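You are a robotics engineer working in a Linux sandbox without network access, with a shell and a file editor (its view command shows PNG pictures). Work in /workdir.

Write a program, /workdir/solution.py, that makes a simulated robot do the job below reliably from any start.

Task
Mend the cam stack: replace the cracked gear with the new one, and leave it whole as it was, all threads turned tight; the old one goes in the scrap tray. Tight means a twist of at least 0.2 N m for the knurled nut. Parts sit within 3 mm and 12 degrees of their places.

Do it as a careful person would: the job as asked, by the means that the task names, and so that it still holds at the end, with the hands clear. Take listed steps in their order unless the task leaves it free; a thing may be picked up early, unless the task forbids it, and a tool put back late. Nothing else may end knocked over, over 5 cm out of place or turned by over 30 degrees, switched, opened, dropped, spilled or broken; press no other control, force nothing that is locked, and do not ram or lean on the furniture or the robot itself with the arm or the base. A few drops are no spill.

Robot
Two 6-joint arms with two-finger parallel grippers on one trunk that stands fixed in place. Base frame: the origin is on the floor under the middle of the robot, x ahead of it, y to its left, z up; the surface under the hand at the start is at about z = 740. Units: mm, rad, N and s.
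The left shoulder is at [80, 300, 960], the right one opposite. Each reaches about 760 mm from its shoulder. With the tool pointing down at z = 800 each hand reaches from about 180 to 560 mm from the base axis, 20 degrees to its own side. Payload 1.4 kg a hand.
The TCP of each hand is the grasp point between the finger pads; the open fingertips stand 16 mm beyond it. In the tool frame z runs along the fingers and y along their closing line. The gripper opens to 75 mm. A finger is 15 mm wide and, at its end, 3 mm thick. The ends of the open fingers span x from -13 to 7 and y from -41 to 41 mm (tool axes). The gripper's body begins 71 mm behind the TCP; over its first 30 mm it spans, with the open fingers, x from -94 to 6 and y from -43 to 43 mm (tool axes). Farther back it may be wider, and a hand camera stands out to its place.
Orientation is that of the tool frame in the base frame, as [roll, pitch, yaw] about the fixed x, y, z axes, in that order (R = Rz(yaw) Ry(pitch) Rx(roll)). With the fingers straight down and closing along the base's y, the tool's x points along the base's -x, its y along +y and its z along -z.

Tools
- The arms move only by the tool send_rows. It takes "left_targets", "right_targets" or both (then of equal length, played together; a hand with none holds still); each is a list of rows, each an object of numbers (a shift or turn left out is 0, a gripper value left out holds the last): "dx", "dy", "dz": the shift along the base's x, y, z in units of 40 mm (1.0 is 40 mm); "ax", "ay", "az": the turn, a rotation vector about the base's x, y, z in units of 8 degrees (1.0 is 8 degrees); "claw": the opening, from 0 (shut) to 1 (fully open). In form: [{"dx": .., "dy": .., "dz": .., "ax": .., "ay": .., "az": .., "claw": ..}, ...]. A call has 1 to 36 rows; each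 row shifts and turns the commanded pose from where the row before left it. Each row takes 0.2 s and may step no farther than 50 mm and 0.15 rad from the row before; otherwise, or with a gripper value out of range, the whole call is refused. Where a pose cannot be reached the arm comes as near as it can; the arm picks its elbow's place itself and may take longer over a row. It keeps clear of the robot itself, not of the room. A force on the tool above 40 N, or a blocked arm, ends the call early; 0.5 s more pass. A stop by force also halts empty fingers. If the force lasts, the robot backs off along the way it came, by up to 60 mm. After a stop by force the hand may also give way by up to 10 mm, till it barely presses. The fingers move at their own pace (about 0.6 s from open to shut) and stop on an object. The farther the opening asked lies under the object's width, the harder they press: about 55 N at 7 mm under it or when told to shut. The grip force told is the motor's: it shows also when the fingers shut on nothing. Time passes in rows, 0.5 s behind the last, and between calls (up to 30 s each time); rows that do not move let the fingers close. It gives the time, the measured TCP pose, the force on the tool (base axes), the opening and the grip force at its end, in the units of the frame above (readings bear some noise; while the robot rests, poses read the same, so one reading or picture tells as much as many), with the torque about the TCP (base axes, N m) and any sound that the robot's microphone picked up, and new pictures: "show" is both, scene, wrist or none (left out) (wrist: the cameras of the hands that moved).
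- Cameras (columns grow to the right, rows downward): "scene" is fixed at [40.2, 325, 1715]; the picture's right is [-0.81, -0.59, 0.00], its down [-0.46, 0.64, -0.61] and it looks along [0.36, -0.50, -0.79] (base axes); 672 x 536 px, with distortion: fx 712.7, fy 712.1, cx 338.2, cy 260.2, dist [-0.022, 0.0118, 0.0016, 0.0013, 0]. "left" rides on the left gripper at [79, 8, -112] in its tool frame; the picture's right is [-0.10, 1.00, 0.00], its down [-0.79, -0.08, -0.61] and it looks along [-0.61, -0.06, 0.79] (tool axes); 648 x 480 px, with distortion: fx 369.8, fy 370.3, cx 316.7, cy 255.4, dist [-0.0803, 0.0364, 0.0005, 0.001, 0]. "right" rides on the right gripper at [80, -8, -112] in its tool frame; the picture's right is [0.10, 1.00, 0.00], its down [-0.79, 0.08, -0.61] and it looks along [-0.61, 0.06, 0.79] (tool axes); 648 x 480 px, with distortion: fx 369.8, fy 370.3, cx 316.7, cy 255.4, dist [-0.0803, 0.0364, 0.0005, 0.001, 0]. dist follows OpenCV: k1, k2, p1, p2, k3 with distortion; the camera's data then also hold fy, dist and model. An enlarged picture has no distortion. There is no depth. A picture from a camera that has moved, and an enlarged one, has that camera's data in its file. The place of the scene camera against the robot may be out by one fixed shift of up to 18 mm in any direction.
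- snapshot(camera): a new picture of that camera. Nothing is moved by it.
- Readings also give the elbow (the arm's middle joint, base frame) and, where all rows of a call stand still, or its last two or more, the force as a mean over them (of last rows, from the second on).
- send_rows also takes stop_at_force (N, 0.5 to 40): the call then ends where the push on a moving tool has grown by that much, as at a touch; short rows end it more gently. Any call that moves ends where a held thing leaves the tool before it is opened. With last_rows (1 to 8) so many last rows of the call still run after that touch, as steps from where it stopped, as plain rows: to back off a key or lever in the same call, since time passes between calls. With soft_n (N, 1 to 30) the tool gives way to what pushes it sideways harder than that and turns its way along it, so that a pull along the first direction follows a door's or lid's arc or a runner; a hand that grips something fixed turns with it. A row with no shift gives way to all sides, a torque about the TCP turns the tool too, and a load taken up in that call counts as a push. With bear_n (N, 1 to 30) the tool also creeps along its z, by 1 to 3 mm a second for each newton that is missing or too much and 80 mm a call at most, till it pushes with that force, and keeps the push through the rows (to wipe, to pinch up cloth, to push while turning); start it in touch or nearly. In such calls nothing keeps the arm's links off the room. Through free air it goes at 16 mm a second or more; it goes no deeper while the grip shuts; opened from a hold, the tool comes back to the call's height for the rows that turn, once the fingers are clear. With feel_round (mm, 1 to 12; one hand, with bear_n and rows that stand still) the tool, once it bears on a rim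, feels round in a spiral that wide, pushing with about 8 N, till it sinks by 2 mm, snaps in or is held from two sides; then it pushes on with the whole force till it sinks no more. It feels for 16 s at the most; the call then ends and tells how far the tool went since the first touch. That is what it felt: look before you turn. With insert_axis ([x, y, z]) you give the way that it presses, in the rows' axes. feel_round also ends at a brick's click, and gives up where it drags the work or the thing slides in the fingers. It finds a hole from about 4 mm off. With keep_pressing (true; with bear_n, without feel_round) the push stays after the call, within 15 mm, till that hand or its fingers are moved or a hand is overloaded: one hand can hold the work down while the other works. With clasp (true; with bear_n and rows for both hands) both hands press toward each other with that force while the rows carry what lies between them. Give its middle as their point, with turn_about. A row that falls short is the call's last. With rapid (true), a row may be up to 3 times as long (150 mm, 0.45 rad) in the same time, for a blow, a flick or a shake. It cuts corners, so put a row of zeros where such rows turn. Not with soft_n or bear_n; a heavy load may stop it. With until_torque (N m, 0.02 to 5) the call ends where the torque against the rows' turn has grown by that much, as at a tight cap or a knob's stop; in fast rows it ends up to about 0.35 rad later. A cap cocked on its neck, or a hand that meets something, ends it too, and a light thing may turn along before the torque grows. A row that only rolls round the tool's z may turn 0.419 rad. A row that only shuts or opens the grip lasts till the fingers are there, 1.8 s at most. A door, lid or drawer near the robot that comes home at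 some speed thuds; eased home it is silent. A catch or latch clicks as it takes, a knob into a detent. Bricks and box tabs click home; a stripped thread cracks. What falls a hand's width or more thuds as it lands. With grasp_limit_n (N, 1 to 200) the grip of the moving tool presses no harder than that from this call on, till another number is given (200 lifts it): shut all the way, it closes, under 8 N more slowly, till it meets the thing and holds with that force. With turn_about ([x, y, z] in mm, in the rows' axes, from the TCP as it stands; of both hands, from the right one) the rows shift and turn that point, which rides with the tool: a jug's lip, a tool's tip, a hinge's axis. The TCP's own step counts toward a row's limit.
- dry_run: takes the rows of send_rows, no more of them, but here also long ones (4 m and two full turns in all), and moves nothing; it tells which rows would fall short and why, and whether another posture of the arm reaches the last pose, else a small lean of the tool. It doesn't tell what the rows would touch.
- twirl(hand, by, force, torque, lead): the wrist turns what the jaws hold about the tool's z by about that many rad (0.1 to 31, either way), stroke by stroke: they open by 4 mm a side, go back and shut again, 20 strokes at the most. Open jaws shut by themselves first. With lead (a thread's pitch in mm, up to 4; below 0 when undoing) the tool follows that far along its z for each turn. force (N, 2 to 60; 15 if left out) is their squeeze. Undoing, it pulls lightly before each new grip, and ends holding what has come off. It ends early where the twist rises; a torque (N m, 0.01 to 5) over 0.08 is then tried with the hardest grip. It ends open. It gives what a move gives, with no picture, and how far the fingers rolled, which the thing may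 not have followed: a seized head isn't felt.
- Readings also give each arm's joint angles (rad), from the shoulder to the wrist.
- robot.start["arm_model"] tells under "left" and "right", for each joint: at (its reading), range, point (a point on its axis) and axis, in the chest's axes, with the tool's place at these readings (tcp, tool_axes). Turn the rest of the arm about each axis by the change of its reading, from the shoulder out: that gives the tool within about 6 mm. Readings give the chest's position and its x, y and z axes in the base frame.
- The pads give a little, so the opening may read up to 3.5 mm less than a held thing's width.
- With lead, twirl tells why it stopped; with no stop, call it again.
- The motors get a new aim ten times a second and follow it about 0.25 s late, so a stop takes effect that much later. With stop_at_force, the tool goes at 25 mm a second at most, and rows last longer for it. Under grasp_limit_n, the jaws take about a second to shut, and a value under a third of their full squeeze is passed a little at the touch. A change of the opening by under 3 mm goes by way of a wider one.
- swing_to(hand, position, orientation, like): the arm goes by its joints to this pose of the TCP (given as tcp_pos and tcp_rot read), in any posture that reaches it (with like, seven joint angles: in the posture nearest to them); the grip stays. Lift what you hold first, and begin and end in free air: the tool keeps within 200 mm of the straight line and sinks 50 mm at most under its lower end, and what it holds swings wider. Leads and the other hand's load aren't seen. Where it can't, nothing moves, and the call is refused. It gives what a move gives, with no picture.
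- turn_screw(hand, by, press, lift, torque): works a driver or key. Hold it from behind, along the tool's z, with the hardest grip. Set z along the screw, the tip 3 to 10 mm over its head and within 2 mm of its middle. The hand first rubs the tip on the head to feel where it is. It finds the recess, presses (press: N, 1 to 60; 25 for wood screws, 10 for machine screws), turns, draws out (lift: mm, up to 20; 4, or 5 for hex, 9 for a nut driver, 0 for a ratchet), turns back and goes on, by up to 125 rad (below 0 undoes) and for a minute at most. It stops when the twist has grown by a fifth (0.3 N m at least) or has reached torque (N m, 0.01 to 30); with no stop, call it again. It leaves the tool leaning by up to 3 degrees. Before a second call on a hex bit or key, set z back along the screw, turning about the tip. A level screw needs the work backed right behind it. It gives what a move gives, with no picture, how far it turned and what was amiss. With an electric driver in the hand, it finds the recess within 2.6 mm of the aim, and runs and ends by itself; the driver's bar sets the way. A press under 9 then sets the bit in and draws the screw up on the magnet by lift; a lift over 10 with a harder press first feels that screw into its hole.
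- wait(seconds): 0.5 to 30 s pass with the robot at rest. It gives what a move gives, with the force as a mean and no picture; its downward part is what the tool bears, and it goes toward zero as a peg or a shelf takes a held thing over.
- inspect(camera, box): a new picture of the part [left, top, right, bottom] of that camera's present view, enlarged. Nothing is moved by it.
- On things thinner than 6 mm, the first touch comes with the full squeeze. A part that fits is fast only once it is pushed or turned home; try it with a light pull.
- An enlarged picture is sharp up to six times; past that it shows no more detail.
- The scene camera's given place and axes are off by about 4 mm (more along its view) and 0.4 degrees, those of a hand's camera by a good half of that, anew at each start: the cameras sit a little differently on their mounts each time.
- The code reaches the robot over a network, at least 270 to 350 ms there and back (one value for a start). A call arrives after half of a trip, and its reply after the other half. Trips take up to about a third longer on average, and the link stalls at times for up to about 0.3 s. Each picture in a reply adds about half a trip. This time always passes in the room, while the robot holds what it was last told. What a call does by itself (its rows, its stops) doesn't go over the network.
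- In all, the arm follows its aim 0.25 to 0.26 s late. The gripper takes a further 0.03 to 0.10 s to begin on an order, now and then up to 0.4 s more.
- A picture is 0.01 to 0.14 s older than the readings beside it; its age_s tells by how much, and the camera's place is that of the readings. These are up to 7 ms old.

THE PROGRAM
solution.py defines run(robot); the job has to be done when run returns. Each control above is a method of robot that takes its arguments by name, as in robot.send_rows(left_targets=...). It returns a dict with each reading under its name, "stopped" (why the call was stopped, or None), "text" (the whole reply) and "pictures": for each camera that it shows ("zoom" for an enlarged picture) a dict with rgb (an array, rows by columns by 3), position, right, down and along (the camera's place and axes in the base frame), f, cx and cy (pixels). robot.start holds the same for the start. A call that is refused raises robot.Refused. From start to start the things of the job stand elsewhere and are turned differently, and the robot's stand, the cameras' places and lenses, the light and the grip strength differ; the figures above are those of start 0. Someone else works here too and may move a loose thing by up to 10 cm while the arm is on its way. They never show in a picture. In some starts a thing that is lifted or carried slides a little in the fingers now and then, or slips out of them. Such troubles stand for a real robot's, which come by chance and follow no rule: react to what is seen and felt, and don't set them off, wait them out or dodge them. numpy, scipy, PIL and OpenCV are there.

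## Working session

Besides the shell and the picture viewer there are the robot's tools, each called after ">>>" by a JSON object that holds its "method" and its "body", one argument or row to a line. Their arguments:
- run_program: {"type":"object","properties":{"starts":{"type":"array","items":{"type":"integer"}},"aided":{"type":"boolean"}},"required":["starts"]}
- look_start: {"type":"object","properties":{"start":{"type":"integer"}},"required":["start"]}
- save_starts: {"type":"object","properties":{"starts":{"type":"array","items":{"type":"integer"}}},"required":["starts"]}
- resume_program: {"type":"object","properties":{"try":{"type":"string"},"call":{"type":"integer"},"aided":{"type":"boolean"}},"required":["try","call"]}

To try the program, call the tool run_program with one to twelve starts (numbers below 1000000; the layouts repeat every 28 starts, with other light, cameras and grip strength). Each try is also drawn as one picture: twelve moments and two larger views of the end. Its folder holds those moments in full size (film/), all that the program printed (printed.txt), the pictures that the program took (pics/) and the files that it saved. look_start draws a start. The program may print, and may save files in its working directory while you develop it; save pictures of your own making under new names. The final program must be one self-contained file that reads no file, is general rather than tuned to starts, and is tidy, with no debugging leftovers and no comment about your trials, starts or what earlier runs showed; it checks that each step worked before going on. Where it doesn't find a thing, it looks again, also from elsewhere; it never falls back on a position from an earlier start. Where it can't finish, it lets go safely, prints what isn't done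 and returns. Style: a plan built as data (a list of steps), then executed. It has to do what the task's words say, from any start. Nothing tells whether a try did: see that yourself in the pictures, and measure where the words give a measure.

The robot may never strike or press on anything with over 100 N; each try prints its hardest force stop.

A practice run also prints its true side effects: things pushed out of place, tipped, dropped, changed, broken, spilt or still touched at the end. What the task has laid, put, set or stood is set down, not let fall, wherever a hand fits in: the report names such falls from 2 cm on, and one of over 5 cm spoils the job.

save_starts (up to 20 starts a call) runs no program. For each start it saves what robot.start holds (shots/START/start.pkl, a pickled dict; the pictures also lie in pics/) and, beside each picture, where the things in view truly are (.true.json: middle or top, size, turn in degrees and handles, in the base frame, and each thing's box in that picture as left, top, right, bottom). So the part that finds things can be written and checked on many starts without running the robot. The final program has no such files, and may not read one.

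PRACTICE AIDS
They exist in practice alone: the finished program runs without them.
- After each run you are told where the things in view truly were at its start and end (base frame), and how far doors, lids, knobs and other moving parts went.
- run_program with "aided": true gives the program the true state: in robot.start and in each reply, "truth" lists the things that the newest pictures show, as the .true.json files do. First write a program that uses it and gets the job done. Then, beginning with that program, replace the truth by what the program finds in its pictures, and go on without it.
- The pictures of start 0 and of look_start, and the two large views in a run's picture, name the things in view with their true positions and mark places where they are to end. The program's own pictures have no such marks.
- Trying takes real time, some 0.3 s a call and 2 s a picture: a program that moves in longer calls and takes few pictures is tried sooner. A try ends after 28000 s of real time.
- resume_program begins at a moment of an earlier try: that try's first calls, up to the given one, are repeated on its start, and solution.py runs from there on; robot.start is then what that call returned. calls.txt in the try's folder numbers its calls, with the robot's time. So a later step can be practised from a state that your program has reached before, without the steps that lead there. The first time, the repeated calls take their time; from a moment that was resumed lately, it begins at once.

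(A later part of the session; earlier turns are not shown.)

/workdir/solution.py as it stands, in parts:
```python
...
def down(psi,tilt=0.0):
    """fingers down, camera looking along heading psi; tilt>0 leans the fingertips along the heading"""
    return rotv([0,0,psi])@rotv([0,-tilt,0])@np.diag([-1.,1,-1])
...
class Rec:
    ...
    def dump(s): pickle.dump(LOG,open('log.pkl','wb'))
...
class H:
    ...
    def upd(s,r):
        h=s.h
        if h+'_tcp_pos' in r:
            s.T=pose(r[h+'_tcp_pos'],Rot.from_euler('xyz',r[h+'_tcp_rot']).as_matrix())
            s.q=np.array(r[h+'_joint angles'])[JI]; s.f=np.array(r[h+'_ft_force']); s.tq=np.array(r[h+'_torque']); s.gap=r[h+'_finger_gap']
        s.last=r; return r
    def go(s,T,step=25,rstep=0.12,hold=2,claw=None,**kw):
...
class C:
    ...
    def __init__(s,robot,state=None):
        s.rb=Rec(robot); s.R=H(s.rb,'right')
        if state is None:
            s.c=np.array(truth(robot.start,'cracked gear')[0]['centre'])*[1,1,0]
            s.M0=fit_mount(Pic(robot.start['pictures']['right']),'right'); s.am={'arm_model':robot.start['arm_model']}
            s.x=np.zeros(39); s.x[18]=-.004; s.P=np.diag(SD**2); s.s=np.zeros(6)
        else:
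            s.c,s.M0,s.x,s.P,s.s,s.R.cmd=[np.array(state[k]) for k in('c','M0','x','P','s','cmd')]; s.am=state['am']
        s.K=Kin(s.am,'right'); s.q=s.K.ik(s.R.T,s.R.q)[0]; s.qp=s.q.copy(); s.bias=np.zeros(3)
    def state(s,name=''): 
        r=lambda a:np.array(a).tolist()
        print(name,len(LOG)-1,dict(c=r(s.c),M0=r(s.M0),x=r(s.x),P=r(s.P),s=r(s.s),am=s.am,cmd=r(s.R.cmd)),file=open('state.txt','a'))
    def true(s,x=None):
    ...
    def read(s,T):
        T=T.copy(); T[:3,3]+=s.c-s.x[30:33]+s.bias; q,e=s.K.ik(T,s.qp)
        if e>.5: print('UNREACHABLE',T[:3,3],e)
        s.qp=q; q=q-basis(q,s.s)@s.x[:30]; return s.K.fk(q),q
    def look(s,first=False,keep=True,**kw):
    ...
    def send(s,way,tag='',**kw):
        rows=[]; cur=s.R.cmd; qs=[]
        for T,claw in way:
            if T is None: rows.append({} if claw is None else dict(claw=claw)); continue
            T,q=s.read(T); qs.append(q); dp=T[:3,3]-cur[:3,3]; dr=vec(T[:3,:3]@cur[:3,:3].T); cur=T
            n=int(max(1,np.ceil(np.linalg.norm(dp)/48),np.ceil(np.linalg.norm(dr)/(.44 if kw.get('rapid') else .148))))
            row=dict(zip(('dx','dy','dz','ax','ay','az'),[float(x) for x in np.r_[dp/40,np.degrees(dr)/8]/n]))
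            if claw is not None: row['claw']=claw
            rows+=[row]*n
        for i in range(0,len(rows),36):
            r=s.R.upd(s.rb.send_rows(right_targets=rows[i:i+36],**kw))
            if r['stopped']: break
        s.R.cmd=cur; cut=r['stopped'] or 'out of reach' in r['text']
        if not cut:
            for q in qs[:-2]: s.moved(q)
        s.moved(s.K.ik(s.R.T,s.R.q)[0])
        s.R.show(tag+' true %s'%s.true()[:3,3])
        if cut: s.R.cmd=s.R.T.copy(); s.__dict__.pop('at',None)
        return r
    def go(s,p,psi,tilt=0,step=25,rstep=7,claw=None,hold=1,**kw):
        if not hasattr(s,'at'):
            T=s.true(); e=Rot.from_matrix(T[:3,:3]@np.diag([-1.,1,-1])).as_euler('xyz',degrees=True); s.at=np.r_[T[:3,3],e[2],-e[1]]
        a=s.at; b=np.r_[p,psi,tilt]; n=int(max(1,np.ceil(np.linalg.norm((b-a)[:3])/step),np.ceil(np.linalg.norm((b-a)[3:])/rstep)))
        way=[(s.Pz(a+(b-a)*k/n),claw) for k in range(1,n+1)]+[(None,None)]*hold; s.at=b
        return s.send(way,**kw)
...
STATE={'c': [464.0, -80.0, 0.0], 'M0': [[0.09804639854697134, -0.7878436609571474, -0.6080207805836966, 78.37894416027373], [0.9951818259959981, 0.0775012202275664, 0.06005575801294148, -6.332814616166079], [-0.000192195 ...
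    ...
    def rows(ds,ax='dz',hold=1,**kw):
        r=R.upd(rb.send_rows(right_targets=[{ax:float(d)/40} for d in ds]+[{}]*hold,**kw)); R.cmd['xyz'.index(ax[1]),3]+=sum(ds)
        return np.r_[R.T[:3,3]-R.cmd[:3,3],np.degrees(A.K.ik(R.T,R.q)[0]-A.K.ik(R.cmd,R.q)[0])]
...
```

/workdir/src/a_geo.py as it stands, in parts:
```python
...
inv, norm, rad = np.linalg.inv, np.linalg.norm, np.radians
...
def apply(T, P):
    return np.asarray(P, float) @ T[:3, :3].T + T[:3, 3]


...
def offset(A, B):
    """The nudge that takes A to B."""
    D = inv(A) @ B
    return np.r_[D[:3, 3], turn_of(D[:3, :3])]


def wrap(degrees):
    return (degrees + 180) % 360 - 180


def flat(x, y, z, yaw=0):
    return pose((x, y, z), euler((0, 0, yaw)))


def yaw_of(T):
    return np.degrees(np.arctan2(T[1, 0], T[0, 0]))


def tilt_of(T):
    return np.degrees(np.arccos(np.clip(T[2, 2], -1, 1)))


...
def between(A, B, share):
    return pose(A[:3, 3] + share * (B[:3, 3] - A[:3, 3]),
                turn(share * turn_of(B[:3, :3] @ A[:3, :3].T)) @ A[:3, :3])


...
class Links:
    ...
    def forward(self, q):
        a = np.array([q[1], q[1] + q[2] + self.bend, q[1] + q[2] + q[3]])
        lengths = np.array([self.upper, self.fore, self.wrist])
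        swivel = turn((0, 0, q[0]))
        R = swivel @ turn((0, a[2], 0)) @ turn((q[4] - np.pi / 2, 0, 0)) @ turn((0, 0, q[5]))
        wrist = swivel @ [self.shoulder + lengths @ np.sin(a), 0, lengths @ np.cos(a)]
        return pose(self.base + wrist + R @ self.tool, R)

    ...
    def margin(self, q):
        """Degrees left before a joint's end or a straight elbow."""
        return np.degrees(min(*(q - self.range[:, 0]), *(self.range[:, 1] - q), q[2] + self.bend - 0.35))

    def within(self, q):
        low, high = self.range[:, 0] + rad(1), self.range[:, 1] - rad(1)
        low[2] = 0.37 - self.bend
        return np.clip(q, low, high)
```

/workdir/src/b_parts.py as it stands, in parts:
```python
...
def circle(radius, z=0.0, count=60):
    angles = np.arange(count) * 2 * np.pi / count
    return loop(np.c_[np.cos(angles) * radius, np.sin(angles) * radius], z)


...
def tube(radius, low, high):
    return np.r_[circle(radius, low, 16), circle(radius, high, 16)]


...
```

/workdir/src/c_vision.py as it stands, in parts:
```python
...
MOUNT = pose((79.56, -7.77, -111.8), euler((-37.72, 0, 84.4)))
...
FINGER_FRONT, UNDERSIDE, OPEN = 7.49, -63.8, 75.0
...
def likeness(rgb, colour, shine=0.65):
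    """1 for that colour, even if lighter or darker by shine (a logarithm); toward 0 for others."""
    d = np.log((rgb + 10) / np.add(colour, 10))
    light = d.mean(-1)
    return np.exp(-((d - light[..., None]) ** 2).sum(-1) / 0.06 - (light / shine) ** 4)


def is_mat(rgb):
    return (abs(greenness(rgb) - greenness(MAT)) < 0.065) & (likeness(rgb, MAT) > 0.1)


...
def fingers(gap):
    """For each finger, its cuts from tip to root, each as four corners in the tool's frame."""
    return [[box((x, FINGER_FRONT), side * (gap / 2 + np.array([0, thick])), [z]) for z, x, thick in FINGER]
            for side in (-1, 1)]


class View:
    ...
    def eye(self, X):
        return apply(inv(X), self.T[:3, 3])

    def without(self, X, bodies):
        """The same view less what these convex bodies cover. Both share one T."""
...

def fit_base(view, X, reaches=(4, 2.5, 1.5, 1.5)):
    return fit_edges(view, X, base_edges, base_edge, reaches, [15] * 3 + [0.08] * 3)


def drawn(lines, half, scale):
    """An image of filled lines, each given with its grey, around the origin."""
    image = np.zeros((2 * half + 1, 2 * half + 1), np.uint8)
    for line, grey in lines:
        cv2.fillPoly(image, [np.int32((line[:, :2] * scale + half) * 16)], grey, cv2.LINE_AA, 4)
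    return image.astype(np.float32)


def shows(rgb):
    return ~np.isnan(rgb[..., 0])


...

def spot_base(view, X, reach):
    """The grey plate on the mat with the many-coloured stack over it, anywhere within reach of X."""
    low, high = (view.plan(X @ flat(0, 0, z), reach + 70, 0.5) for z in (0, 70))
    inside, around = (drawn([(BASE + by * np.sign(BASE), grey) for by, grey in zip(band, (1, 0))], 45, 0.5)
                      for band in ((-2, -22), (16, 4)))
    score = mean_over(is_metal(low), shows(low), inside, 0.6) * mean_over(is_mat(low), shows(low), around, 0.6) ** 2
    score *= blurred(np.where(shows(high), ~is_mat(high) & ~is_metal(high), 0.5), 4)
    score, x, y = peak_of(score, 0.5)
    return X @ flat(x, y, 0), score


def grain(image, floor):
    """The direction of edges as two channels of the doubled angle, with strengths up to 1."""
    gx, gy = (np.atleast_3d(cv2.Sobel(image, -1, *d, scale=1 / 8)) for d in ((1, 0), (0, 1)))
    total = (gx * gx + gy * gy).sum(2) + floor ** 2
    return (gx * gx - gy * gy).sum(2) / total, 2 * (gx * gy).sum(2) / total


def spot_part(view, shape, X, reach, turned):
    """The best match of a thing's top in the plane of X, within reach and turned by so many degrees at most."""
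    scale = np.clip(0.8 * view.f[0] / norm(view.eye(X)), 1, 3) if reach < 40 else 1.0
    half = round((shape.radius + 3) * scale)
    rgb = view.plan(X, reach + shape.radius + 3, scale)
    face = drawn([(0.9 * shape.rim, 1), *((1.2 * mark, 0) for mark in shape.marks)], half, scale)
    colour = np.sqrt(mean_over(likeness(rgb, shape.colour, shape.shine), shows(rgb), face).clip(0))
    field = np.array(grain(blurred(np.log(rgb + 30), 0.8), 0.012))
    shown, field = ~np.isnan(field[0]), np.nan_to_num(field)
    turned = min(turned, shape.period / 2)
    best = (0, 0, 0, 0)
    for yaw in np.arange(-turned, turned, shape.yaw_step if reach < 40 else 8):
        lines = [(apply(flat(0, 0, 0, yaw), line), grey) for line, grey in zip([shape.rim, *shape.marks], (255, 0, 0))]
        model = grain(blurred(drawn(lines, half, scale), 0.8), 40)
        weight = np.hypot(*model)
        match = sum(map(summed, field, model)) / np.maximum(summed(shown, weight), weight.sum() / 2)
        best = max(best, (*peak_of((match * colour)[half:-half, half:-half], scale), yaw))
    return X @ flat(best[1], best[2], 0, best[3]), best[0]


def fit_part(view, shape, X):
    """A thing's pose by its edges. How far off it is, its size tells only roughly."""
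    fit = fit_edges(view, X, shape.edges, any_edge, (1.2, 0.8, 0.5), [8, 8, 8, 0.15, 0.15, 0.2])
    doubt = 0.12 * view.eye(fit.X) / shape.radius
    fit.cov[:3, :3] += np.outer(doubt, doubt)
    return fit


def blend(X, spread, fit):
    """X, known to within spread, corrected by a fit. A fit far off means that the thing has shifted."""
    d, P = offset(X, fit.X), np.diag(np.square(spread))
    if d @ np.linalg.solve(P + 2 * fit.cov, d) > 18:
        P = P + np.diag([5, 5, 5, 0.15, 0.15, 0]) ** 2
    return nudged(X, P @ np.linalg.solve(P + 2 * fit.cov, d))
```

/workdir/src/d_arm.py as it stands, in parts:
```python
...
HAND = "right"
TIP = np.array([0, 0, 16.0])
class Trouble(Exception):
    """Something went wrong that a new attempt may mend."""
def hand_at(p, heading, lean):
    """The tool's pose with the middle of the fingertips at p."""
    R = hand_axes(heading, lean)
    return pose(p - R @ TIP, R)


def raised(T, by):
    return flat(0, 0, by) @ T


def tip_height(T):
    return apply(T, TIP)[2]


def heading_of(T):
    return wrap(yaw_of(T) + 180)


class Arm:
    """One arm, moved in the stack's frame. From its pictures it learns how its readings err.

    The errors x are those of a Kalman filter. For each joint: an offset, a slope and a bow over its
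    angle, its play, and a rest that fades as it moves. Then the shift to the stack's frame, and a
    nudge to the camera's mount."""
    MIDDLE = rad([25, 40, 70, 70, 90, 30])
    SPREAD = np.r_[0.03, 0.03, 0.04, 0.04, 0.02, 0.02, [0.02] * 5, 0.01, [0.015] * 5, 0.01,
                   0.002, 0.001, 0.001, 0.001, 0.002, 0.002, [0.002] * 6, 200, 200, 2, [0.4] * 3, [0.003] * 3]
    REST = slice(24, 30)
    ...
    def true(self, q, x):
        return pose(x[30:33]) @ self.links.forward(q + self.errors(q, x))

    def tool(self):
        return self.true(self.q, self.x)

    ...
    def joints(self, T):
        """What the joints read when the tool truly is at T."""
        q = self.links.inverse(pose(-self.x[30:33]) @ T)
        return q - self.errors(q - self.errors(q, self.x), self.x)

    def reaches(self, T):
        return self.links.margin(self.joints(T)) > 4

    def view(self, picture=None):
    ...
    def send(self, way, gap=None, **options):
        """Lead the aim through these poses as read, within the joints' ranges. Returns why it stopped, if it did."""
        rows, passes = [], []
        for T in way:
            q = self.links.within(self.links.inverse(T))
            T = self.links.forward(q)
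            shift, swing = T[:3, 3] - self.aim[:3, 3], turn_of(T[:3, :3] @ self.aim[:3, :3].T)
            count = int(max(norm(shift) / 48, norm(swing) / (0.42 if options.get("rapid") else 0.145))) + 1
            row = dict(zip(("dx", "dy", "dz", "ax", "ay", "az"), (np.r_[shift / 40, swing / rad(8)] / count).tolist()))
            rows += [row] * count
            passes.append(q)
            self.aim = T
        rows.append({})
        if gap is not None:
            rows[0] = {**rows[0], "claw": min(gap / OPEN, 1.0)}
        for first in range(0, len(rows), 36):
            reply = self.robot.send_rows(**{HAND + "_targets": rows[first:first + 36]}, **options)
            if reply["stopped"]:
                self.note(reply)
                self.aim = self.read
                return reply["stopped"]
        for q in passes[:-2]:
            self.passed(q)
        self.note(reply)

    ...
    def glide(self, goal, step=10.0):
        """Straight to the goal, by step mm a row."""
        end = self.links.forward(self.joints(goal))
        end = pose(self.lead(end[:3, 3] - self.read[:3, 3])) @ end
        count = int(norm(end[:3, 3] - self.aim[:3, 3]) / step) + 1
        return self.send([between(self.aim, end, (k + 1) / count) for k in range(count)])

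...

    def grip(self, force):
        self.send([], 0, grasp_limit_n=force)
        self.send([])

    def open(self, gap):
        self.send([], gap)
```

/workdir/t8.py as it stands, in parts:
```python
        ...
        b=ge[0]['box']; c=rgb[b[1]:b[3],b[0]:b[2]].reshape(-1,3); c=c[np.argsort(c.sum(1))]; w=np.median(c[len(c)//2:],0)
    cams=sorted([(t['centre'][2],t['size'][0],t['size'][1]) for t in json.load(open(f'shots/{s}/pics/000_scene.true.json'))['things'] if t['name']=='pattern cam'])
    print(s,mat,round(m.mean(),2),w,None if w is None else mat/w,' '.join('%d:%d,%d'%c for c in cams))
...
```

```bash
cd /workdir; python3 - <<'E'
s=open('src/a_geo.py').read()
s=s.replace("self.range[:, 0] + rad(1), self.range[:, 1] - rad(1)","self.range[:, 0] + rad(2.5), self.range[:, 1] - rad(2.5)").replace("low[2] = 0.37 - self.bend","low[2] = 0.39 - self.bend")
open('src/a_geo.py','w').write(s)
s=open('src/d_arm.py').read()
s=s.replace('''        rows, passes = [], []
''','''        rows, passes = [] if gap is None else [{"claw": min(gap / OPEN, 1.0)}], []
''').replace('''        if gap is not None:
            rows[0] = {**rows[0], "claw": min(gap / OPEN, 1.0)}
''','')
s=s[:s.index("\n    def grip(self, force)")]
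s=s.replace('''    def reaches(self, T):
        return self.links.margin(self.joints(T)) > 4
''','''    def reading(self, T):
        return self.links.forward(self.joints(T))

    def reaches(self, T):
        return self.links.margin(self.joints(T)) > 4
''').replace("end = self.links.forward(self.joints(goal))","end = self.reading(goal)")
open('src/d_arm.py','w').write(s)
s=open('src/c_vision.py').read()
s=s.replace("""    best = (0, 0, 0, 0)
    for yaw in np.arange(-turned, turned, shape.yaw_step if reach < 40 else 8):""","""    step = shape.yaw_step if reach < 40 else 12
    best = (0, 0, 0, 0)
    for yaw in np.arange(-(turned // step), turned // step + 1) * step:""")
s=s.replace("(likeness(rgb, MAT) > 0.1)","(likeness(rgb, MAT, 0.9) > 0.1)")
s=s.replace('''def grain(image''','''def is_free(view, X, radius):
    """Whether nothing but mat shows within radius of X."""
    rgb = view.plan(X, radius, 1)
    disc = (drawn([(circle(radius), 1)], radius, 1) > 0) & shows(rgb)
    return disc.sum() > radius ** 2 and is_mat(rgb)[disc].mean() > 0.97


def grain(image''')
open('src/c_vision.py','w').write(s)
E
cat > src/e_job.py <<'E'


# ---------------------------------------------------------------- the job

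WORLD = np.eye(4)
HEADING = -35
HEADINGS = range(-100, 150, 5)
HOVER = TABLE + 50
SQUEEZE = 35
TIGHT = 0.35
RESTING = (30, 30, 0.3, 0.005, 0.005, 1)
THREADED = (0.4, 0.4, 0.3, 0.005, 0.005, 1)
CLIMBING = (0.25, 0.25, 3, 0.01, 0.01, 1)
HELD = (0.4, 0.4, 1, 0.015, 0.015, 1)
SPOTS = sorted(((x, y) for x in range(-204, 69, 68) for y in range(-178, 170, 68)),
               key=lambda p: np.hypot(p[0] + 70, p[1] + 130))
LOOKOUTS = [(x, y, heading) for x in (-230, -110, 10) for y, heading in ((-190, -15), (90, 15))]


@dataclass(eq=False)
class Part:
    """A thing of the job: what it may be, the height of its top on the stack, and where it was last seen."""
    shapes: list
    seat: float = None
    X: np.ndarray = None
    lost: bool = False

    @property
    def shape(self):
        return self.shapes[0]

    @property
    def on_shaft(self):
        return not self.lost and np.hypot(*self.X[:2, 3]) < 8

    @property
    def depth(self):
        """How far down its wall the fingertips go."""
        return 9 if self.shape is NUT else min(0.56 * self.shape.height, 6.5)

    @property
    def opening(self):
        return 2 * self.shape.radius + 15


def shaft(above):
    """The bodies of what sticks out of a part whose top is at this height."""
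    pieces = ((SHOULDER, tube(6.4, above, SHOULDER)), (KEY_TOP, box((-9.3, -5), (-2.3, 2.3), (above + 1, KEY_TOP))),
              (STUD_TOP - 1, tube(4.3, max(above, SHOULDER), STUD_TOP)))
    return [body for top, body in pieces if above < top]


def spare_stud(T):
    """T, or so much higher that the gripper's underside stays off the stud."""
    return raised(T, max(0, UNDERSIDE + 2 - apply(inv(T), (0, 0, STUD_TOP))[2]))


def about(A, B, mm, degrees):
    d = offset(A, B)
    return norm(d[:3]) < mm and norm(d[3:]) < rad(degrees)


class Job:
    def __init__(self, robot):
        self.arm = Arm(robot)
        stacked = lambda shapes, seat: Part(list(shapes), seat, flat(0, 0, seat))
        self.old, self.plate, self.nut = stacked([OLD_GEAR], 790), stacked([PLATE], 858), stacked([NUT], 872.5)
        self.cams = [stacked(CAMS, seat) for seat in range(800, 851, 10)]
        self.new, self.tray = Part([NEW_GEAR], 790, WORLD, True), Part([TRAY], None, WORLD, True)
        self.parts = [self.old, self.new, *self.cams, self.plate, self.nut, self.tray]
        self.held = self.grip = None
        self.lean = 10
        self.taken_spots = []

    # ------------------------------------------------------------ seeing

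    def top(self):
        return max((p for p in self.parts if p.on_shaft and p is not self.held), key=lambda p: p.X[2, 3], default=None)

    def measure(self, view, shape, X, spread, reach=8, turned=15):
        """Where a thing is that should be at X to within spread, or None. What stands still also teaches the arm."""
        view = view.without(WORLD, shaft(X[2, 3] if np.hypot(*X[:2, 3]) < 8 else BOSS))
        guess, score = spot_part(view, shape, X, reach, turned)
        if score < 0.3:
            return None
        fit = fit_part(view, shape, guess)
        if fit.share < 0.5 or fit.count < 60:
            return None
        X = X @ flat(0, 0, 0, yaw_of(inv(X) @ fit.X))
        if spread is not HELD:
            self.arm.learn(view, fit, X, spread)
        return blend(X, spread, fit)

    def less_stack(self, view):
        top = self.top()
        return view.without(WORLD, [tube(26, BASE_TOP + 10, top.X[2, 3] if top else BOSS), *shaft(BOSS)])

    def sight_base(self, view, reach=0):
        X = flat(0, 0, BASE_TOP)
        guess, score = spot_base(view, X, reach) if reach else (X, 1)
        fit = fit_base(view if reach else self.less_stack(view), guess)
        if score > 0.2 and fit.count > 25 and fit.share > 0.45:
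            self.arm.learn(view, fit, X, np.r_[[0.2] * 3, [0.001] * 3], trusted=True)
            return True

    def sight(self):
        """Look, and correct the grip and the arm by what shows. Returns the view less the hand and its load."""
        view = self.arm.view()
        if self.held:
            shape, X = self.held.shape, self.arm.tool() @ self.grip
            seen = self.measure(view, shape, X, HELD)
            if seen is None:
                seen = self.measure(view, shape, X, HELD, 16, 180)
            if seen is not None:
                X, self.grip = seen, inv(self.arm.tool()) @ seen
            view = view.without(X, [shape.body])
        self.sight_base(view)
        return view

    def identify(self, view, part):
        """Tell which of the cams this is, so that it goes back where it was."""
        scores = [spot_part(view.without(WORLD, shaft(part.seat)), shape, part.X, 8, 15)[1] for shape in part.shapes]
        if max(scores) > 0.4:
            part.shapes = [part.shapes[np.argmax(scores)]]
            for other in self.cams:
                other.shapes = [shape for shape in other.shapes if other is part or shape is not part.shape]

    def seen(self, view, part, guesses, reach=8, turned=15):
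        """Whether the part shows at one of these (pose, spread) guesses; if so, note where."""
        for X, spread in guesses:
            X = self.measure(view, part.shape, X, spread, reach, turned)
            if X is not None:
                part.X, part.lost = X, False
                return True
        return False

    def seen_again(self, view, part):
        """Whether the part is still about where it was."""
        if len(part.shapes) > 1:
            self.identify(view, part)
        if not part.on_shaft:
            return self.seen(self.less_stack(view), part, [(part.X, RESTING)], 14, 20)
        X = flat(0, 0, part.X[2, 3], yaw_of(part.X))
        fixed = part.shape is not NUT and abs(X[2, 3] - part.seat) < 2
        return len(part.shapes) == 1 and self.seen(view, part, [(flat(0, 0, part.seat), THREADED) if fixed else (X, CLIMBING)])

    def find(self, part):
        """Search from here, then from places ever farther from where the part was last."""
        shape, false = part.shape, []
        part.lost = True
        lookouts = sorted(LOOKOUTS, key=lambda p: np.hypot(p[0] + 40 - part.X[0, 3], p[1] - part.X[1, 3]))
        if part.seat and np.hypot(*part.X[:2, 3]) < 40:
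            lookouts.insert(0, (0, 0, HEADING))
        for lookout in (None, *lookouts):
            if lookout:
                self.travel(hand_at((*lookout[:2], 930 if any(lookout[:2]) else 905), lookout[2], self.lean))
            view = self.sight()
            if lookout == (0, 0, HEADING):
                feet = (part.seat - shape.height, part.seat - shape.height + 8, KEY_TOP, SHOULDER, THREAD_TOP, STUD_TOP)
                if self.seen(view, part, [(flat(0, 0, foot + shape.height), CLIMBING) for foot in feet if foot >= feet[0]], 6, 180):
                    return
            middle = apply(self.arm.tool(), TIP)[:2] + 40 * self.arm.tool()[:2, 0] * -1
            view = self.less_stack(view).without(WORLD, [*false, box((-300, 400), (KIT_BORDER + 40, 700), [TABLE])])
            X, score = spot_part(view, shape, flat(*middle, TABLE + shape.height), 200, 180)
            if score > 0.35:
                self.travel(self.choose((abs(h) + 3 * lean, hand_at((*X[:2, 3], HOVER + shape.radius), h, lean))
                                        for h in HEADINGS for lean in (self.lean, 2, 22)), None if self.held else OPEN)
                if self.seen(self.less_stack(self.sight()), part, [(raised(X, z), RESTING) for z in (0, 8)], 20, 180):
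                    return
                false.append(apply(X, shape.body))
        raise Trouble(f"the {shape.name} is nowhere to be seen")

    # ------------------------------------------------------------ moving

    def room(self, points, skip=()):
        """How far these points keep from the known things, each taken as an upright block with round corners."""
        blocks = [(WORLD, (0, 0), 27, STUD_TOP), (flat(8, 0, 0), (45, 62), 0, BASE_TOP), (flat(36, 0, 0), (9, 55), 0, POST_TOP)]
        for part in self.parts:
            if not (part.lost or part.on_shaft or part is self.held or part in skip):
                size = (TRAY.rim.max(0)[:2], 0) if part is self.tray else ((0, 0), part.shape.radius)
                blocks.append((flat(*part.X[:2, 3], 0, yaw_of(part.X)), *size, part.X[2, 3]))
        gaps = []
        for X, half, radius, top in blocks:
            P = apply(inv(X), points)
            gaps.append(np.maximum(norm(np.maximum(abs(P[:, :2]) - half, 0), axis=1) - radius, P[:, 2] - top).min())
        return min(gaps)

    def outline(self, gap):
        """Points on the hand, its camera and its load, in the tool's frame."""
        body = box(np.linspace(-97, 12, 6), np.linspace(-50, 50, 5), [UNDERSIDE])
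        camera = MOUNT[:3, 3] + box((-25, 0, 28), (-25, 0, 25), (-25, 25))
        load = apply(self.grip, self.held.shape.body) if self.held else np.zeros((0, 3))
        return np.r_[np.reshape(fingers(gap), (-1, 3)), body, camera, load]

    def choose(self, options, gap=OPEN, skip=()):
        """The cheapest of these (cost, pose) that the hand can take, if possible with room to spare."""
        poses, outline = [T for _, T in sorted(options, key=lambda option: option[0])], self.outline(gap)
        for least in (7, 1):
            for T in poses:
                if self.room(apply(T, outline), skip) > least and self.arm.reaches(T) and self.arm.reaches(raised(T, 35)):
                    return T
        raise Trouble("the hand has no room or reach")

    def check(self, stopped):
        if self.held and self.arm.gap < 2 * self.held.shape.radius - 11:
            part, self.held = self.held, None
            part.X, part.lost = self.arm.tool() @ self.grip, True
            raise Trouble(f"the {part.shape.name} slipped from the fingers")
        if stopped:
            raise Trouble(stopped)

    def travel(self, goal, gap=None):
        """Up, across at the least height that clears all things, and down."""
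        arm = self.arm
        start, outline = arm.tool(), self.outline(gap or arm.gap)
        for height in np.arange(HOVER, 960, 12):
            up, over = (raised(T, max(0, height - tip_height(T))) for T in (start, goal))
            ends = [arm.links.within(arm.joints(T)) for T in (up, over)]
            count = int(max(norm(offset(up, over)[:3]) / 40, norm(offset(up, over)[3:]) / 0.13)) + 1
            if all(self.room(apply(arm.true(q, arm.x), outline)) > 7 for q in np.linspace(*ends, 4 * count + 1)):
                break
        rise = int((up[2, 3] - start[2, 3]) / 30) + 1
        way = [arm.reading(between(start, up, (k + 1) / rise)) for k in range(rise)]
        self.check(arm.send(way + [arm.links.forward(q) for q in np.linspace(*ends, count + 1)[1:]], gap))
        self.check(arm.glide(goal, 25))

    def settle(self, goal, within=1.0, tries=3, step=8):
        """Go to the goal by the readings. Returns how far the hand stays off it."""
        for _ in range(tries):
            if norm(self.arm.miss(goal) * (1, 1, 0.8)) < within:
                break
            self.check(self.arm.glide(goal, step))
        return self.arm.miss(goal)

    def release(self):
        part, self.held = self.held, None
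        part.X = self.arm.tool() @ self.grip
        self.check(self.arm.send([], part.opening))

    # ------------------------------------------------------------ taking and placing

    def grasp_for(self, part):
        """The hand's pose on a part, so that it will have the usual heading when the keyway faces the key."""
        yaw = yaw_of(part.X)

        def grasp(heading, lean):
            return part.X @ hand_at((0, 0, -part.depth), heading - yaw, lean)

        if part.on_shaft:
            steep = part is self.old or grasp(HEADING, self.lean)[2, 3] < spare_stud(grasp(HEADING, self.lean))[2, 3] - 2.5
            return spare_stud(grasp(0, 33) if steep else grasp(HEADING, self.lean))
        wanted = HEADING + (yaw if part.shape.keyed else 0)
        options = ((abs(wrap(h - wanted)) + 4 * abs(more), grasp(h, self.lean + more))
                   for h in HEADINGS for more in (0, 4, -4, 9, -9))
        return self.choose(options, part.opening, (part, self.tray) if self.in_tray(part) else (part,))

    def take(self, part):
        arm = self.arm
        if self.held is part:
            return
        looked = False
        for _ in range(5):
            if part.lost:
                self.find(part)
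            T = self.grasp_for(part)
            hover = raised(T, part.depth + 14 if part.on_shaft else HOVER - TABLE - 10)
            if looked and about(hover, arm.tool(), 9, 12):
                break
            self.travel(hover, part.opening)
            looked = self.seen_again(self.sight(), part)
            part.lost = not looked
        else:
            raise Trouble(f"the {part.shape.name} is not where it seemed to be")
        self.settle(T, 1.2)
        self.check(arm.send([], 0, grasp_limit_n=SQUEEZE))
        if abs(arm.gap - 2 * part.shape.radius + 2) > 7 or not self.seen_again(self.sight(), part):
            part.lost = True
            raise Trouble(f"the fingers missed the {part.shape.name}")
        depth = -apply(inv(part.X) @ arm.tool(), TIP)[2]
        if not 2.5 < depth < part.shape.height - 1:
            raise Trouble(f"the fingers came to the wrong height on the {part.shape.name}")
        self.held, self.grip = part, inv(arm.tool()) @ part.X
        if part.on_shaft:
            self.draw_off()

    def draw_off(self):
        """Lift the held part off the shaft."""
        part, T = self.held, self.arm.tool()
        X = T @ self.grip
        goal = flat(-X[0, 3], -X[1, 3], STUD_TOP + 9 + part.shape.height - X[2, 3]) @ T
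        self.check(self.arm.glide(goal, 9))
        if self.arm.miss(goal)[2] > 4 and self.settle(goal)[2] > 4:
            self.release()
            part.lost = True
            raise Trouble(f"the {part.shape.name} sticks on the shaft")

    def held_at(self, x, y, top, heading):
        """The hand's pose, with that heading, that holds the part level with its top at this place."""
        return flat(x, y, top, heading - heading_of(inv(self.grip))) @ inv(self.grip)

    def preview(self, T):
        """Go where the camera sees past the load to the place under T, and look."""
        ahead = -T[:2, 0] / norm(T[:2, 0])
        self.travel(flat(*(22 * ahead), HOVER + 5 - tip_height(T)) @ T)
        return self.less_stack(self.sight())

    def set_down(self, x, y, floor, heading):
        part = self.held
        T = self.held_at(x, y, floor + part.shape.height, heading)
        self.check(self.arm.glide(raised(T, 25), 12))
        miss = self.settle(raised(T, -1), 1.5, 2)
        if miss[2] < -6:
            raise Trouble(f"the {part.shape.name} meets something")
        self.release()
        part.X = flat(*part.X[:2, 3], floor + part.shape.height, yaw_of(part.X))
        self.check(self.arm.glide(raised(T, 40), 20))
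        part.lost = not self.seen_again(self.sight(), part)

    def park(self):
        """Set the held part down on a free spot of the mat, turned for an easy grip later."""
        part = self.held
        wanted = heading_of(inv(self.grip)) if part.shape.keyed else HEADING
        for x, y in SPOTS:
            later = hand_at((x, y, TABLE + 5), HEADING, self.lean)
            if self.room([(x, y, TABLE)]) < 41 or self.room(apply(later, self.outline(OPEN))) < 7 or not self.arm.reaches(later):
                continue
            top = TABLE + part.shape.height
            T = self.choose((abs(wrap(h - wanted)), self.held_at(x, y, top, h)) for h in HEADINGS)
            if is_free(self.preview(T), flat(x, y, TABLE), 35):
                return self.set_down(x, y, TABLE, heading_of(T))
        raise Trouble("there is no free spot on the mat")

    def in_tray(self, part):
        inside = TRAY.rim.max(0)[:2] - 20
        return not (part.lost or self.tray.lost) and (abs(apply(inv(self.tray.X), part.X[:3, 3])[:2]) < inside).all()

    def threading_pose(self, foot, yaw=0):
        """The hand's pose that holds the part on the shaft's axis with its foot at this height."""
        heading = heading_of(inv(self.grip)) if self.held.shape.keyed else HEADING
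        return self.held_at(0, 0, foot + self.held.shape.height, heading + yaw)

    def grip_suits(self):
        T = self.threading_pose(STUD_TOP + 7)
        return abs(heading_of(T) - HEADING) < 27 and self.arm.reaches(T) and tilt_of(T @ euler4(180)) < 25

    def align(self, foot, yaw=0):
        """Bring the held part over the shaft's axis, by sight."""
        for _ in range(4):
            self.sight_top(self.sight())
            goal = self.threading_pose(foot, yaw)
            if norm(self.arm.miss(goal) * (1, 1, 0.3)) < 0.7 and about(goal, self.arm.tool(), 5, 2):
                break
            self.check(self.arm.glide(goal, 5))
            self.settle(goal, 0.6)

    def sight_top(self, view):
        top = self.top()
        if top and len(top.shapes) == 1:
            self.seen_again(view, top)

    def lower_past(self, edge, foot):
        """Lower the held part's foot past an edge of the shaft. Returns the yaw at which it went."""
        part = self.held
        for yaw in (0, 0, 7, -7, 0, 14, -14) if edge == KEY_TOP else (0,) * 6:
            if self.settle(self.threading_pose(foot, yaw), 1.5, 2, 5)[2] > -3:
                return yaw
            view = self.arm.view()
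            self.sight_base(view.without(self.arm.tool() @ self.grip, [part.shape.body]))
            X = self.arm.tool() @ self.grip
            if abs(X[2, 3] - part.shape.height - edge) < 2.5:
                X = self.measure(view, part.shape, raised(X, edge + part.shape.height - X[2, 3]), (3, 3, 0.3, 0.02, 0.02, 1))
                self.grip = self.grip if X is None else inv(self.arm.tool()) @ X
            self.settle(self.threading_pose(edge + 4), 1)
            self.align(edge + 3)
        self.draw_off()
        self.park()
        raise Trouble(f"the {part.shape.name} does not go onto the shaft")

    # ------------------------------------------------------------ turning the nut

    def sweep(self):
        """The lean, and the first and last heading, of the widest stroke about the stud."""
        runs = []
        for lean in (8, 11, 5, 14):
            free = "".join("x" if all(self.arm.reaches(hand_at((0, 0, z), h, lean)) for z in (861, 879)) else " " for h in HEADINGS)
            run = max(free.split(" "), key=len)
            first = HEADINGS[free.index(run)]
            runs.append((min(len(run), 34), -abs(lean - 8), lean, first, first + 5 * len(run) - 5))
        return max(runs)[2:]

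    def close_on_nut(self, heading, lean, force):
        """Turn the open hand back to this heading, look at the nut and grip it."""
        arm, nut = self.arm, self.nut

        def grasp(heading, above=0):
            return hand_at((0, 0, nut.X[2, 3] - nut.depth + above), heading, lean)

        if norm(arm.miss(grasp(heading_of(arm.tool())))) < 14:
            headings = np.linspace(heading_of(arm.tool()), heading, 11)
            self.check(arm.send([arm.reading(grasp(h, 3)) for h in headings], nut.opening, rapid=True))
        else:
            self.travel(grasp(heading, nut.depth + 12), nut.opening)
        if not self.seen_again(self.sight(), nut):
            raise Trouble("the nut is not to be seen")
        self.settle(grasp(heading), 1.5, 2)
        self.check(arm.send([], 0, grasp_limit_n=force))
        if abs(arm.gap - 25) > 4:
            raise Trouble("the fingers missed the nut")

    def stroke(self, first, last, lean, push, **options):
        """Turn the gripped nut from one heading to the other, following its thread."""
        arm = self.arm
        height = tip_height(arm.tool()) - push
        headings = np.linspace(first, last, int(abs(last - first) / (20 if options.get("rapid") else 8)) + 2)[1:]
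        return arm.send([arm.reading(hand_at((0, 0, height + PITCH * (h - first) / 360), h, lean)) for h in headings], **options)

    # ------------------------------------------------------------ the steps

    def survey(self):
        """Find the stack, and learn the arm's errors from several sides of it."""
        arm = self.arm
        for place in (None, (-60, 0), (-60, -120), (-60, 120), (-160, 0)):
            if place:
                self.travel(hand_at((*place, 960), 0, 15))
            if self.sight_base(arm.view(), 200):
                break
        else:
            raise Trouble("the stack is nowhere to be seen")
        for x, y, z, heading, lean in ((-70, 0, 940, 0, 5), (-20, 20, 905, -45, 10), (-10, -20, 905, 70, 8), (0, 0, 900, 110, 10)):
            self.travel(hand_at((x, y, z), heading, lean))
            view = arm.view()
            if not (self.sight_base(view, 40) and self.sight_base(view)):
                raise Trouble("the stack's base is not to be seen")
            self.seen(view, self.nut, [(flat(0, 0, self.nut.seat), THREADED)])
        self.lean = next((lean for lean in (10, 13, 16) if arm.reaches(hand_at((0, 0, 892), HEADING, lean - 1))), 19)

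    def unscrew(self):
        arm, nut = self.arm, self.nut
        lean, first, last = self.sweep()
        for _ in range(40):
            seated = nut.X[2, 3] < nut.seat + 1
            self.close_on_nut(first, lean, 35 if seated else 15)
            grip = inv(arm.tool()) @ nut.X
            self.stroke(first, last, lean, -1, **({"until_torque": 1.5} if seated else {"rapid": True}))
            nut.X = raised(nut.X, PITCH * (heading_of(arm.tool()) - first) / 360)
            if nut.X[2, 3] > THREAD_TOP + NUT.height - 2.5:
                before = arm.tool()
                arm.glide(raised(before, 8), 5)
                if arm.tool()[2, 3] > before[2, 3] + 3.5 and arm.gap > 20:
                    self.held, self.grip = nut, grip
                    return self.draw_off()
                arm.glide(before, 8)
        raise Trouble("the nut does not come off")

    def set_aside(self, part):
        self.take(part)
        self.park()

    def scrap(self, part):
        tray = self.tray
        if not self.held and self.in_tray(part):
            return
        self.take(part)
        for _ in range(4):
            if tray.lost:
                self.find(tray)
            X, floor = tray.X, TABLE + 4
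            T = self.choose(((abs(h), self.held_at(*X[:2, 3], floor + part.shape.height, h)) for h in HEADINGS), skip=(tray,))
            tray.lost = not self.seen_again(self.preview(T), tray)
            if not tray.lost and about(X, tray.X, 10, 20):
                self.set_down(*tray.X[:2, 3], floor, heading_of(T))
                break
        if self.held or not self.in_tray(part):
            raise Trouble(f"the {part.shape.name} is not in the tray")

    def fit(self, part):
        """Thread a part onto the shaft and lower it to its seat; the nut, to the start of the thread."""
        seat = THREAD_TOP if part is self.nut else part.seat - part.shape.height
        for _ in range(4):
            self.take(part)
            if self.grip_suits():
                break
            self.park()
        else:
            raise Trouble(f"no grip on the {part.shape.name} suits the shaft")
        self.travel(self.threading_pose(STUD_TOP + 9))
        self.align(STUD_TOP + 4)
        yaw = 0
        for edge in (STUD_TOP, SHOULDER, KEY_TOP):
            if edge > seat:
                yaw = self.lower_past(edge, max(edge - 6, seat))
        self.settle(spare_stud(self.threading_pose(seat - 1, yaw)), 1.5, 2)
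        self.release()
        self.check(self.arm.glide(raised(self.arm.tool(), 14)))
        part.X = flat(0, 0, seat + part.shape.height)
        if not self.seen(self.sight(), part, [(part.X, CLIMBING)]) or abs(part.X[2, 3] - part.shape.height - seat) > 2:
            part.lost = True
            raise Trouble(f"the {part.shape.name} is not on its seat")

    def tighten(self):
        arm, nut = self.arm, self.nut
        lean, last, first = self.sweep()
        for _ in range(45):
            near = nut.X[2, 3] < nut.seat + 2
            self.close_on_nut(first, lean, 28 if near else 12)
            stopped = self.stroke(first, last, lean, 3, **({"until_torque": TIGHT} if near else {"rapid": True}))
            nut.X = raised(nut.X, PITCH * (heading_of(arm.tool()) - first) / 360)
            if near and stopped and "torque" in stopped:
                return
        raise Trouble("the nut does not get tight")

    def withdraw(self):
        self.travel(hand_at((-150, -60, 930), 0, self.lean), OPEN)

    def recover(self):
        """After a trouble: empty fingers open, so that nothing is dragged along."""
        if not self.held:
            self.arm.send([], 68)


def plan(job):
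    """The steps in their order: (what it does, the method, its arguments)."""
    return [("find the stack", job.survey),
            ("find the new gear", job.find, job.new),
            ("find the scrap tray", job.find, job.tray),
            ("unscrew the nut", job.unscrew),
            ("set the nut aside", job.set_aside, job.nut),
            ("set the pressure plate aside", job.set_aside, job.plate),
            *((f"set cam {k + 1} aside", job.set_aside, cam) for k, cam in reversed(list(enumerate(job.cams)))),
            ("scrap the cracked gear", job.scrap, job.old),
            ("fit the new gear", job.fit, job.new),
            *((f"fit cam {k + 1}", job.fit, cam) for k, cam in enumerate(job.cams)),
            ("fit the pressure plate", job.fit, job.plate),
            ("put the nut on", job.fit, job.nut),
            ("tighten the nut", job.tighten),
            ("clear the hand", job.withdraw)]


def attempt(job, name, step, *arguments):
    for _ in range(5):
        try:
            step(*arguments)
            return True
        except Trouble as trouble:
            print(f"{name}: {trouble}")
            job.recover()
    return False


def run(robot):
    job = Job(robot)
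    steps = plan(job)
    for k, step in enumerate(steps):
        if not attempt(job, *step):
            if job.held:
                attempt(job, "let go", job.park)
            attempt(job, *steps[-1])
            print("Not done:", "; ".join(name for name, *_ in steps[k:]))
            return
    print("The cam stack is mended.")
E
sed -i 's/ and tilt_of(T @ euler4(180)) < 25/ and -T[2, 2] > np.cos(rad(25))/' src/e_job.py
cat > dev/harness.py <<'E'


# ================================================================ dev harness
import pickle, time, io, base64, sys, types, traceback, contextlib, zlib
np.set_printoptions(precision=2, suppress=True, linewidth=220)
LOG = []
DEV = dict(truth=None, c=None, pic=0, t0=time.time(), time=0)
SHAPES = {s.name: s for s in (*CAMS, OLD_GEAR, NEW_GEAR, PLATE, NUT, TRAY)}
def _e(X): return '%s %s' % (X[:3, 3].round(1), Rotation.from_matrix(X[:3, :3]).as_euler('xyz', degrees=True).round(1))
def _h(T): return 'tip %s h %.1f lean %.1f' % (apply(T, TIP).round(1), heading_of(T), np.degrees(np.arccos(-T[2, 2])))
class Rec:
    def __init__(s, robot):
        s.r = robot; s.start = robot.start; s.Refused = robot.Refused; s._log('start', {}, robot.start)
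    def _log(s, name, kw, r):
        d = {k: v for k, v in r.items() if k != 'pictures' and not k.startswith('left_')}
        d['pictures'] = {c: {k: v for k, v in p.items() if k != 'rgb'} for c, p in r.get('pictures', {}).items()}
        for c, p in r.get('pictures', {}).items():
            if c == HAND or c == 'zoom': cv2.imwrite('i%04d.png' % len(LOG), p['rgb'][:, :, ::-1]); DEV['pic'] = len(LOG)
        if r.get('truth'): DEV['truth'] = r['truth']
        DEV['time'] = r.get('time', DEV['time'])
        if DEV['c'] is None and r.get('truth'):
            DEV['c'] = np.array([t for t in r['truth'] if t['name'] == 'cracked gear'][0]['centre']) * [1, 1, 0]
        LOG.append(dict(name=name, kw=kw, r=d, wall=time.time()))
        if 'out of reach' in r.get('text', ''): print('!!!!! OUT OF REACH', r['text'][:300])
    def __getattr__(s, name):
        def f(**kw):
            r = getattr(s.r, name)(**kw); s._log(name, kw, r); return r
        return f
def _wrap(owner, name, after):
    f = getattr(owner, name) if isinstance(owner, type) else owner[name]
    def g(*a, **k):
        r = f(*a, **k); after(r, *a, **k); return r
    setattr(owner, name, g) if isinstance(owner, type) else owner.__setitem__(name, g)
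def _send(r, arm, way, gap=None, **o):
    x = LOG[-1]['r']
    print('  %d t%.0f send n%d %s %s -> %s lead %s gap %.1f F %s Mz %.2f %s' % (len(LOG) - 1, DEV['time'], len(LOG[-1]['kw'].get(HAND + '_targets', [])), '' if gap is None else 'claw %.0f' % gap, o or '', _h(arm.tool()),
          (arm.aim[:3, 3] - arm.read[:3, 3]).round(1), arm.gap, np.round(x[HAND + '_ft_force']), arm.twist, r or ''))
_wrap(Arm, 'send', _send)
def _view(r, arm, picture=None):
    LOG[-1]['cam'] = r.T; LOG[-1]['tool'] = arm.tool(); LOG[-1]['gap'] = arm.gap; LOG[-1]['balance'] = arm.balance; print('  %d look' % (len(LOG) - 1))
_wrap(Arm, 'view', _view)
_learn = Arm.learn
def learn(arm, view, fit, X, spread, trusted=False):
    a = arm.tool(); y = offset(X, fit.X); _learn(arm, view, fit, X, spread, trusted); b = arm.tool()
    print('       learn%s y %s %s n %d share %.2f tip moved %s %s' % (' base' if trusted else '', y[:3].round(1), np.degrees(y[3:5]).round(1), fit.count, fit.share, (apply(b, TIP) - apply(a, TIP)).round(1), 'REJECTED' if np.allclose(a, b, atol=1e-9) else ''))
Arm.learn = learn
def _spot(r, view, shape, X, reach, turned): DEV['spot'] = r[1]; reach >= 40 and print('     wide', shape.name, _e(r[0]), '%.2f' % r[1])
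_wrap(globals(), 'spot_part', _spot)
def _fit(r, *a): DEV['fit'] = r
_wrap(globals(), 'fit_part', _fit)
def _base(r, *a): (r.count > 10 and (r.count <= 25 or r.share <= .45)) and print('       weak base', r.count, '%.2f' % r.share)
_wrap(globals(), 'fit_base', _base)
_wrap(globals(), 'spot_base', lambda r, *a: print('     spot base', r[0][:2, 3], '%.2f' % r[1]))
_wrap(globals(), 'is_free', lambda r, v, X, R: print('     free', X[:2, 3], r))
def _truth(shape, X):
    if not DEV['truth'] or DEV['c'] is None: return ''
    name = 'pattern cam' if shape in CAMS else 'scrap' if shape is TRAY else shape.name
    ts = [t for t in DEV['truth'] if t['name'] == name]
    if not ts: return ''
    if shape is TRAY: return 'TRUE off %s yaw %.0f' % ((X[:2, 3] - ts[0]['top'][:2] + DEV['c'][:2]).round(1), wrap(2 * (yaw_of(X) - ts[0]['yaw'])) / 2)
    m = apply(X, (0, 0, -shape.height / 2)) + DEV['c']; t = min(ts, key=lambda t: norm(m - t['centre']))
    return 'TRUE off %s yaw %.0f tilt %s' % ((m - t['centre']).round(1), wrap(yaw_of(X) - t['yaw'] - 90), t['tilt'])
def _measure(r, job, view, shape, X, spread, *a):
    f = DEV.pop('fit', None); LOG[-1].setdefault('measures', []).append((shape.name, X, spread, a, r))
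    kind = {HELD: 'held', RESTING: 'rest', THREADED: 'thr', CLIMBING: 'climb'}.get(tuple(spread), 'other')
    print('     %s %s spot %.2f %s %s' % (shape.name, kind, DEV['spot'], '' if f is None else 'n %d share %.2f' % (f.count, f.share), 'NONE at ' + _e(X) if r is None else _e(r) + ' d ' + str((r[:3, 3] - X[:3, 3]).round(1)) + ' ' + _truth(shape, r)))
_wrap(Job, 'measure', _measure)
class _P(pickle.Pickler):
    def persistent_id(s, o):
        if isinstance(o, Shape): return o.name
        if isinstance(o, Rec): return 'robot'
        if isinstance(o, type) and o.__name__ in ('Job', 'Arm', 'Part', 'Links'): return o.__name__
    def reducer_override(s, o):
        if isinstance(o, (Job, Arm, Part, Links)): return object.__new__, (type(o),), o.__dict__
        return NotImplemented
def _dump(job, k):
    b = io.BytesIO(); _P(b, 2).dump((job, k, DEV['c']))
    print(k, len(LOG) - 1, base64.b64encode(zlib.compress(b.getvalue())).decode(), file=open('state.txt', 'a'))
def _load(robot):
    class U(pickle.Unpickler):
        def persistent_load(s, n): return robot if n == 'robot' else SHAPES.get(n) or globals()[n]
    return U(io.BytesIO(zlib.decompress(base64.b64decode(STATE)))).load()
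_attempt, _run, _plan, _Job = attempt, run, plan, Job
def attempt(job, name, step, *a):
    names = [s[0] for s in _plan(job)]; k = names.index(name) if name in names else -1
    print('=== %d %s  call %d t %.0f wall %.0f' % (k, name, len(LOG) - 1, DEV['time'], time.time() - DEV['t0'])); _dump(job, k); pickle.dump(LOG, open('log.pkl', 'wb'))
    if k == STOP: raise SystemExit
    return _attempt(job, name, step, *a)
def run(robot):
    global Job, plan
    with open('out.txt', 'w', buffering=1) as fh, contextlib.redirect_stdout(fh):
        try:
            robot = Rec(robot)
            if STATE:
                job, k, DEV['c'] = _load(robot)
                for step in _plan(job)[k:]:
                    if not attempt(job, *step): print('FAILED'); break
            else: _run(robot)
        except SystemExit: pass
        except Exception: traceback.print_exc(file=fh)
        print('END t %.0f wall %.0f' % (DEV['time'], time.time() - DEV['t0'])); pickle.dump(LOG, open('log.pkl', 'wb'))
    for l in open('out.txt'):
        if not l.startswith((' ', '===')): print(l.rstrip())
E
cat > mk.sh <<'E'
#!/bin/bash
# mk.sh final | mk.sh STOP [run step]
cd /workdir
if [ "$1" = final ]; then cat src/*.py > solution.py; exit; fi
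(cat src/*.py dev/harness.py; echo "STOP=${1:-99}"
if [ -n "$2" ]; then l=$(grep -a "^$3 " runs/$2/state.txt | tail -1); echo "STATE='$(echo $l | cut -d' ' -f3)'"; echo "resume at log index $(echo $l | cut -d' ' -f2)" >&2; else echo "STATE=None"; fi; [ -f dev/extra.py ] && cat dev/extra.py ) > solution.py
python3 -m py_compile solution.py
E
./mk.sh 4; python3 -m pyflakes solution.py 2>&1 | head
```

```text
python3.13: No module named pyflakes
```

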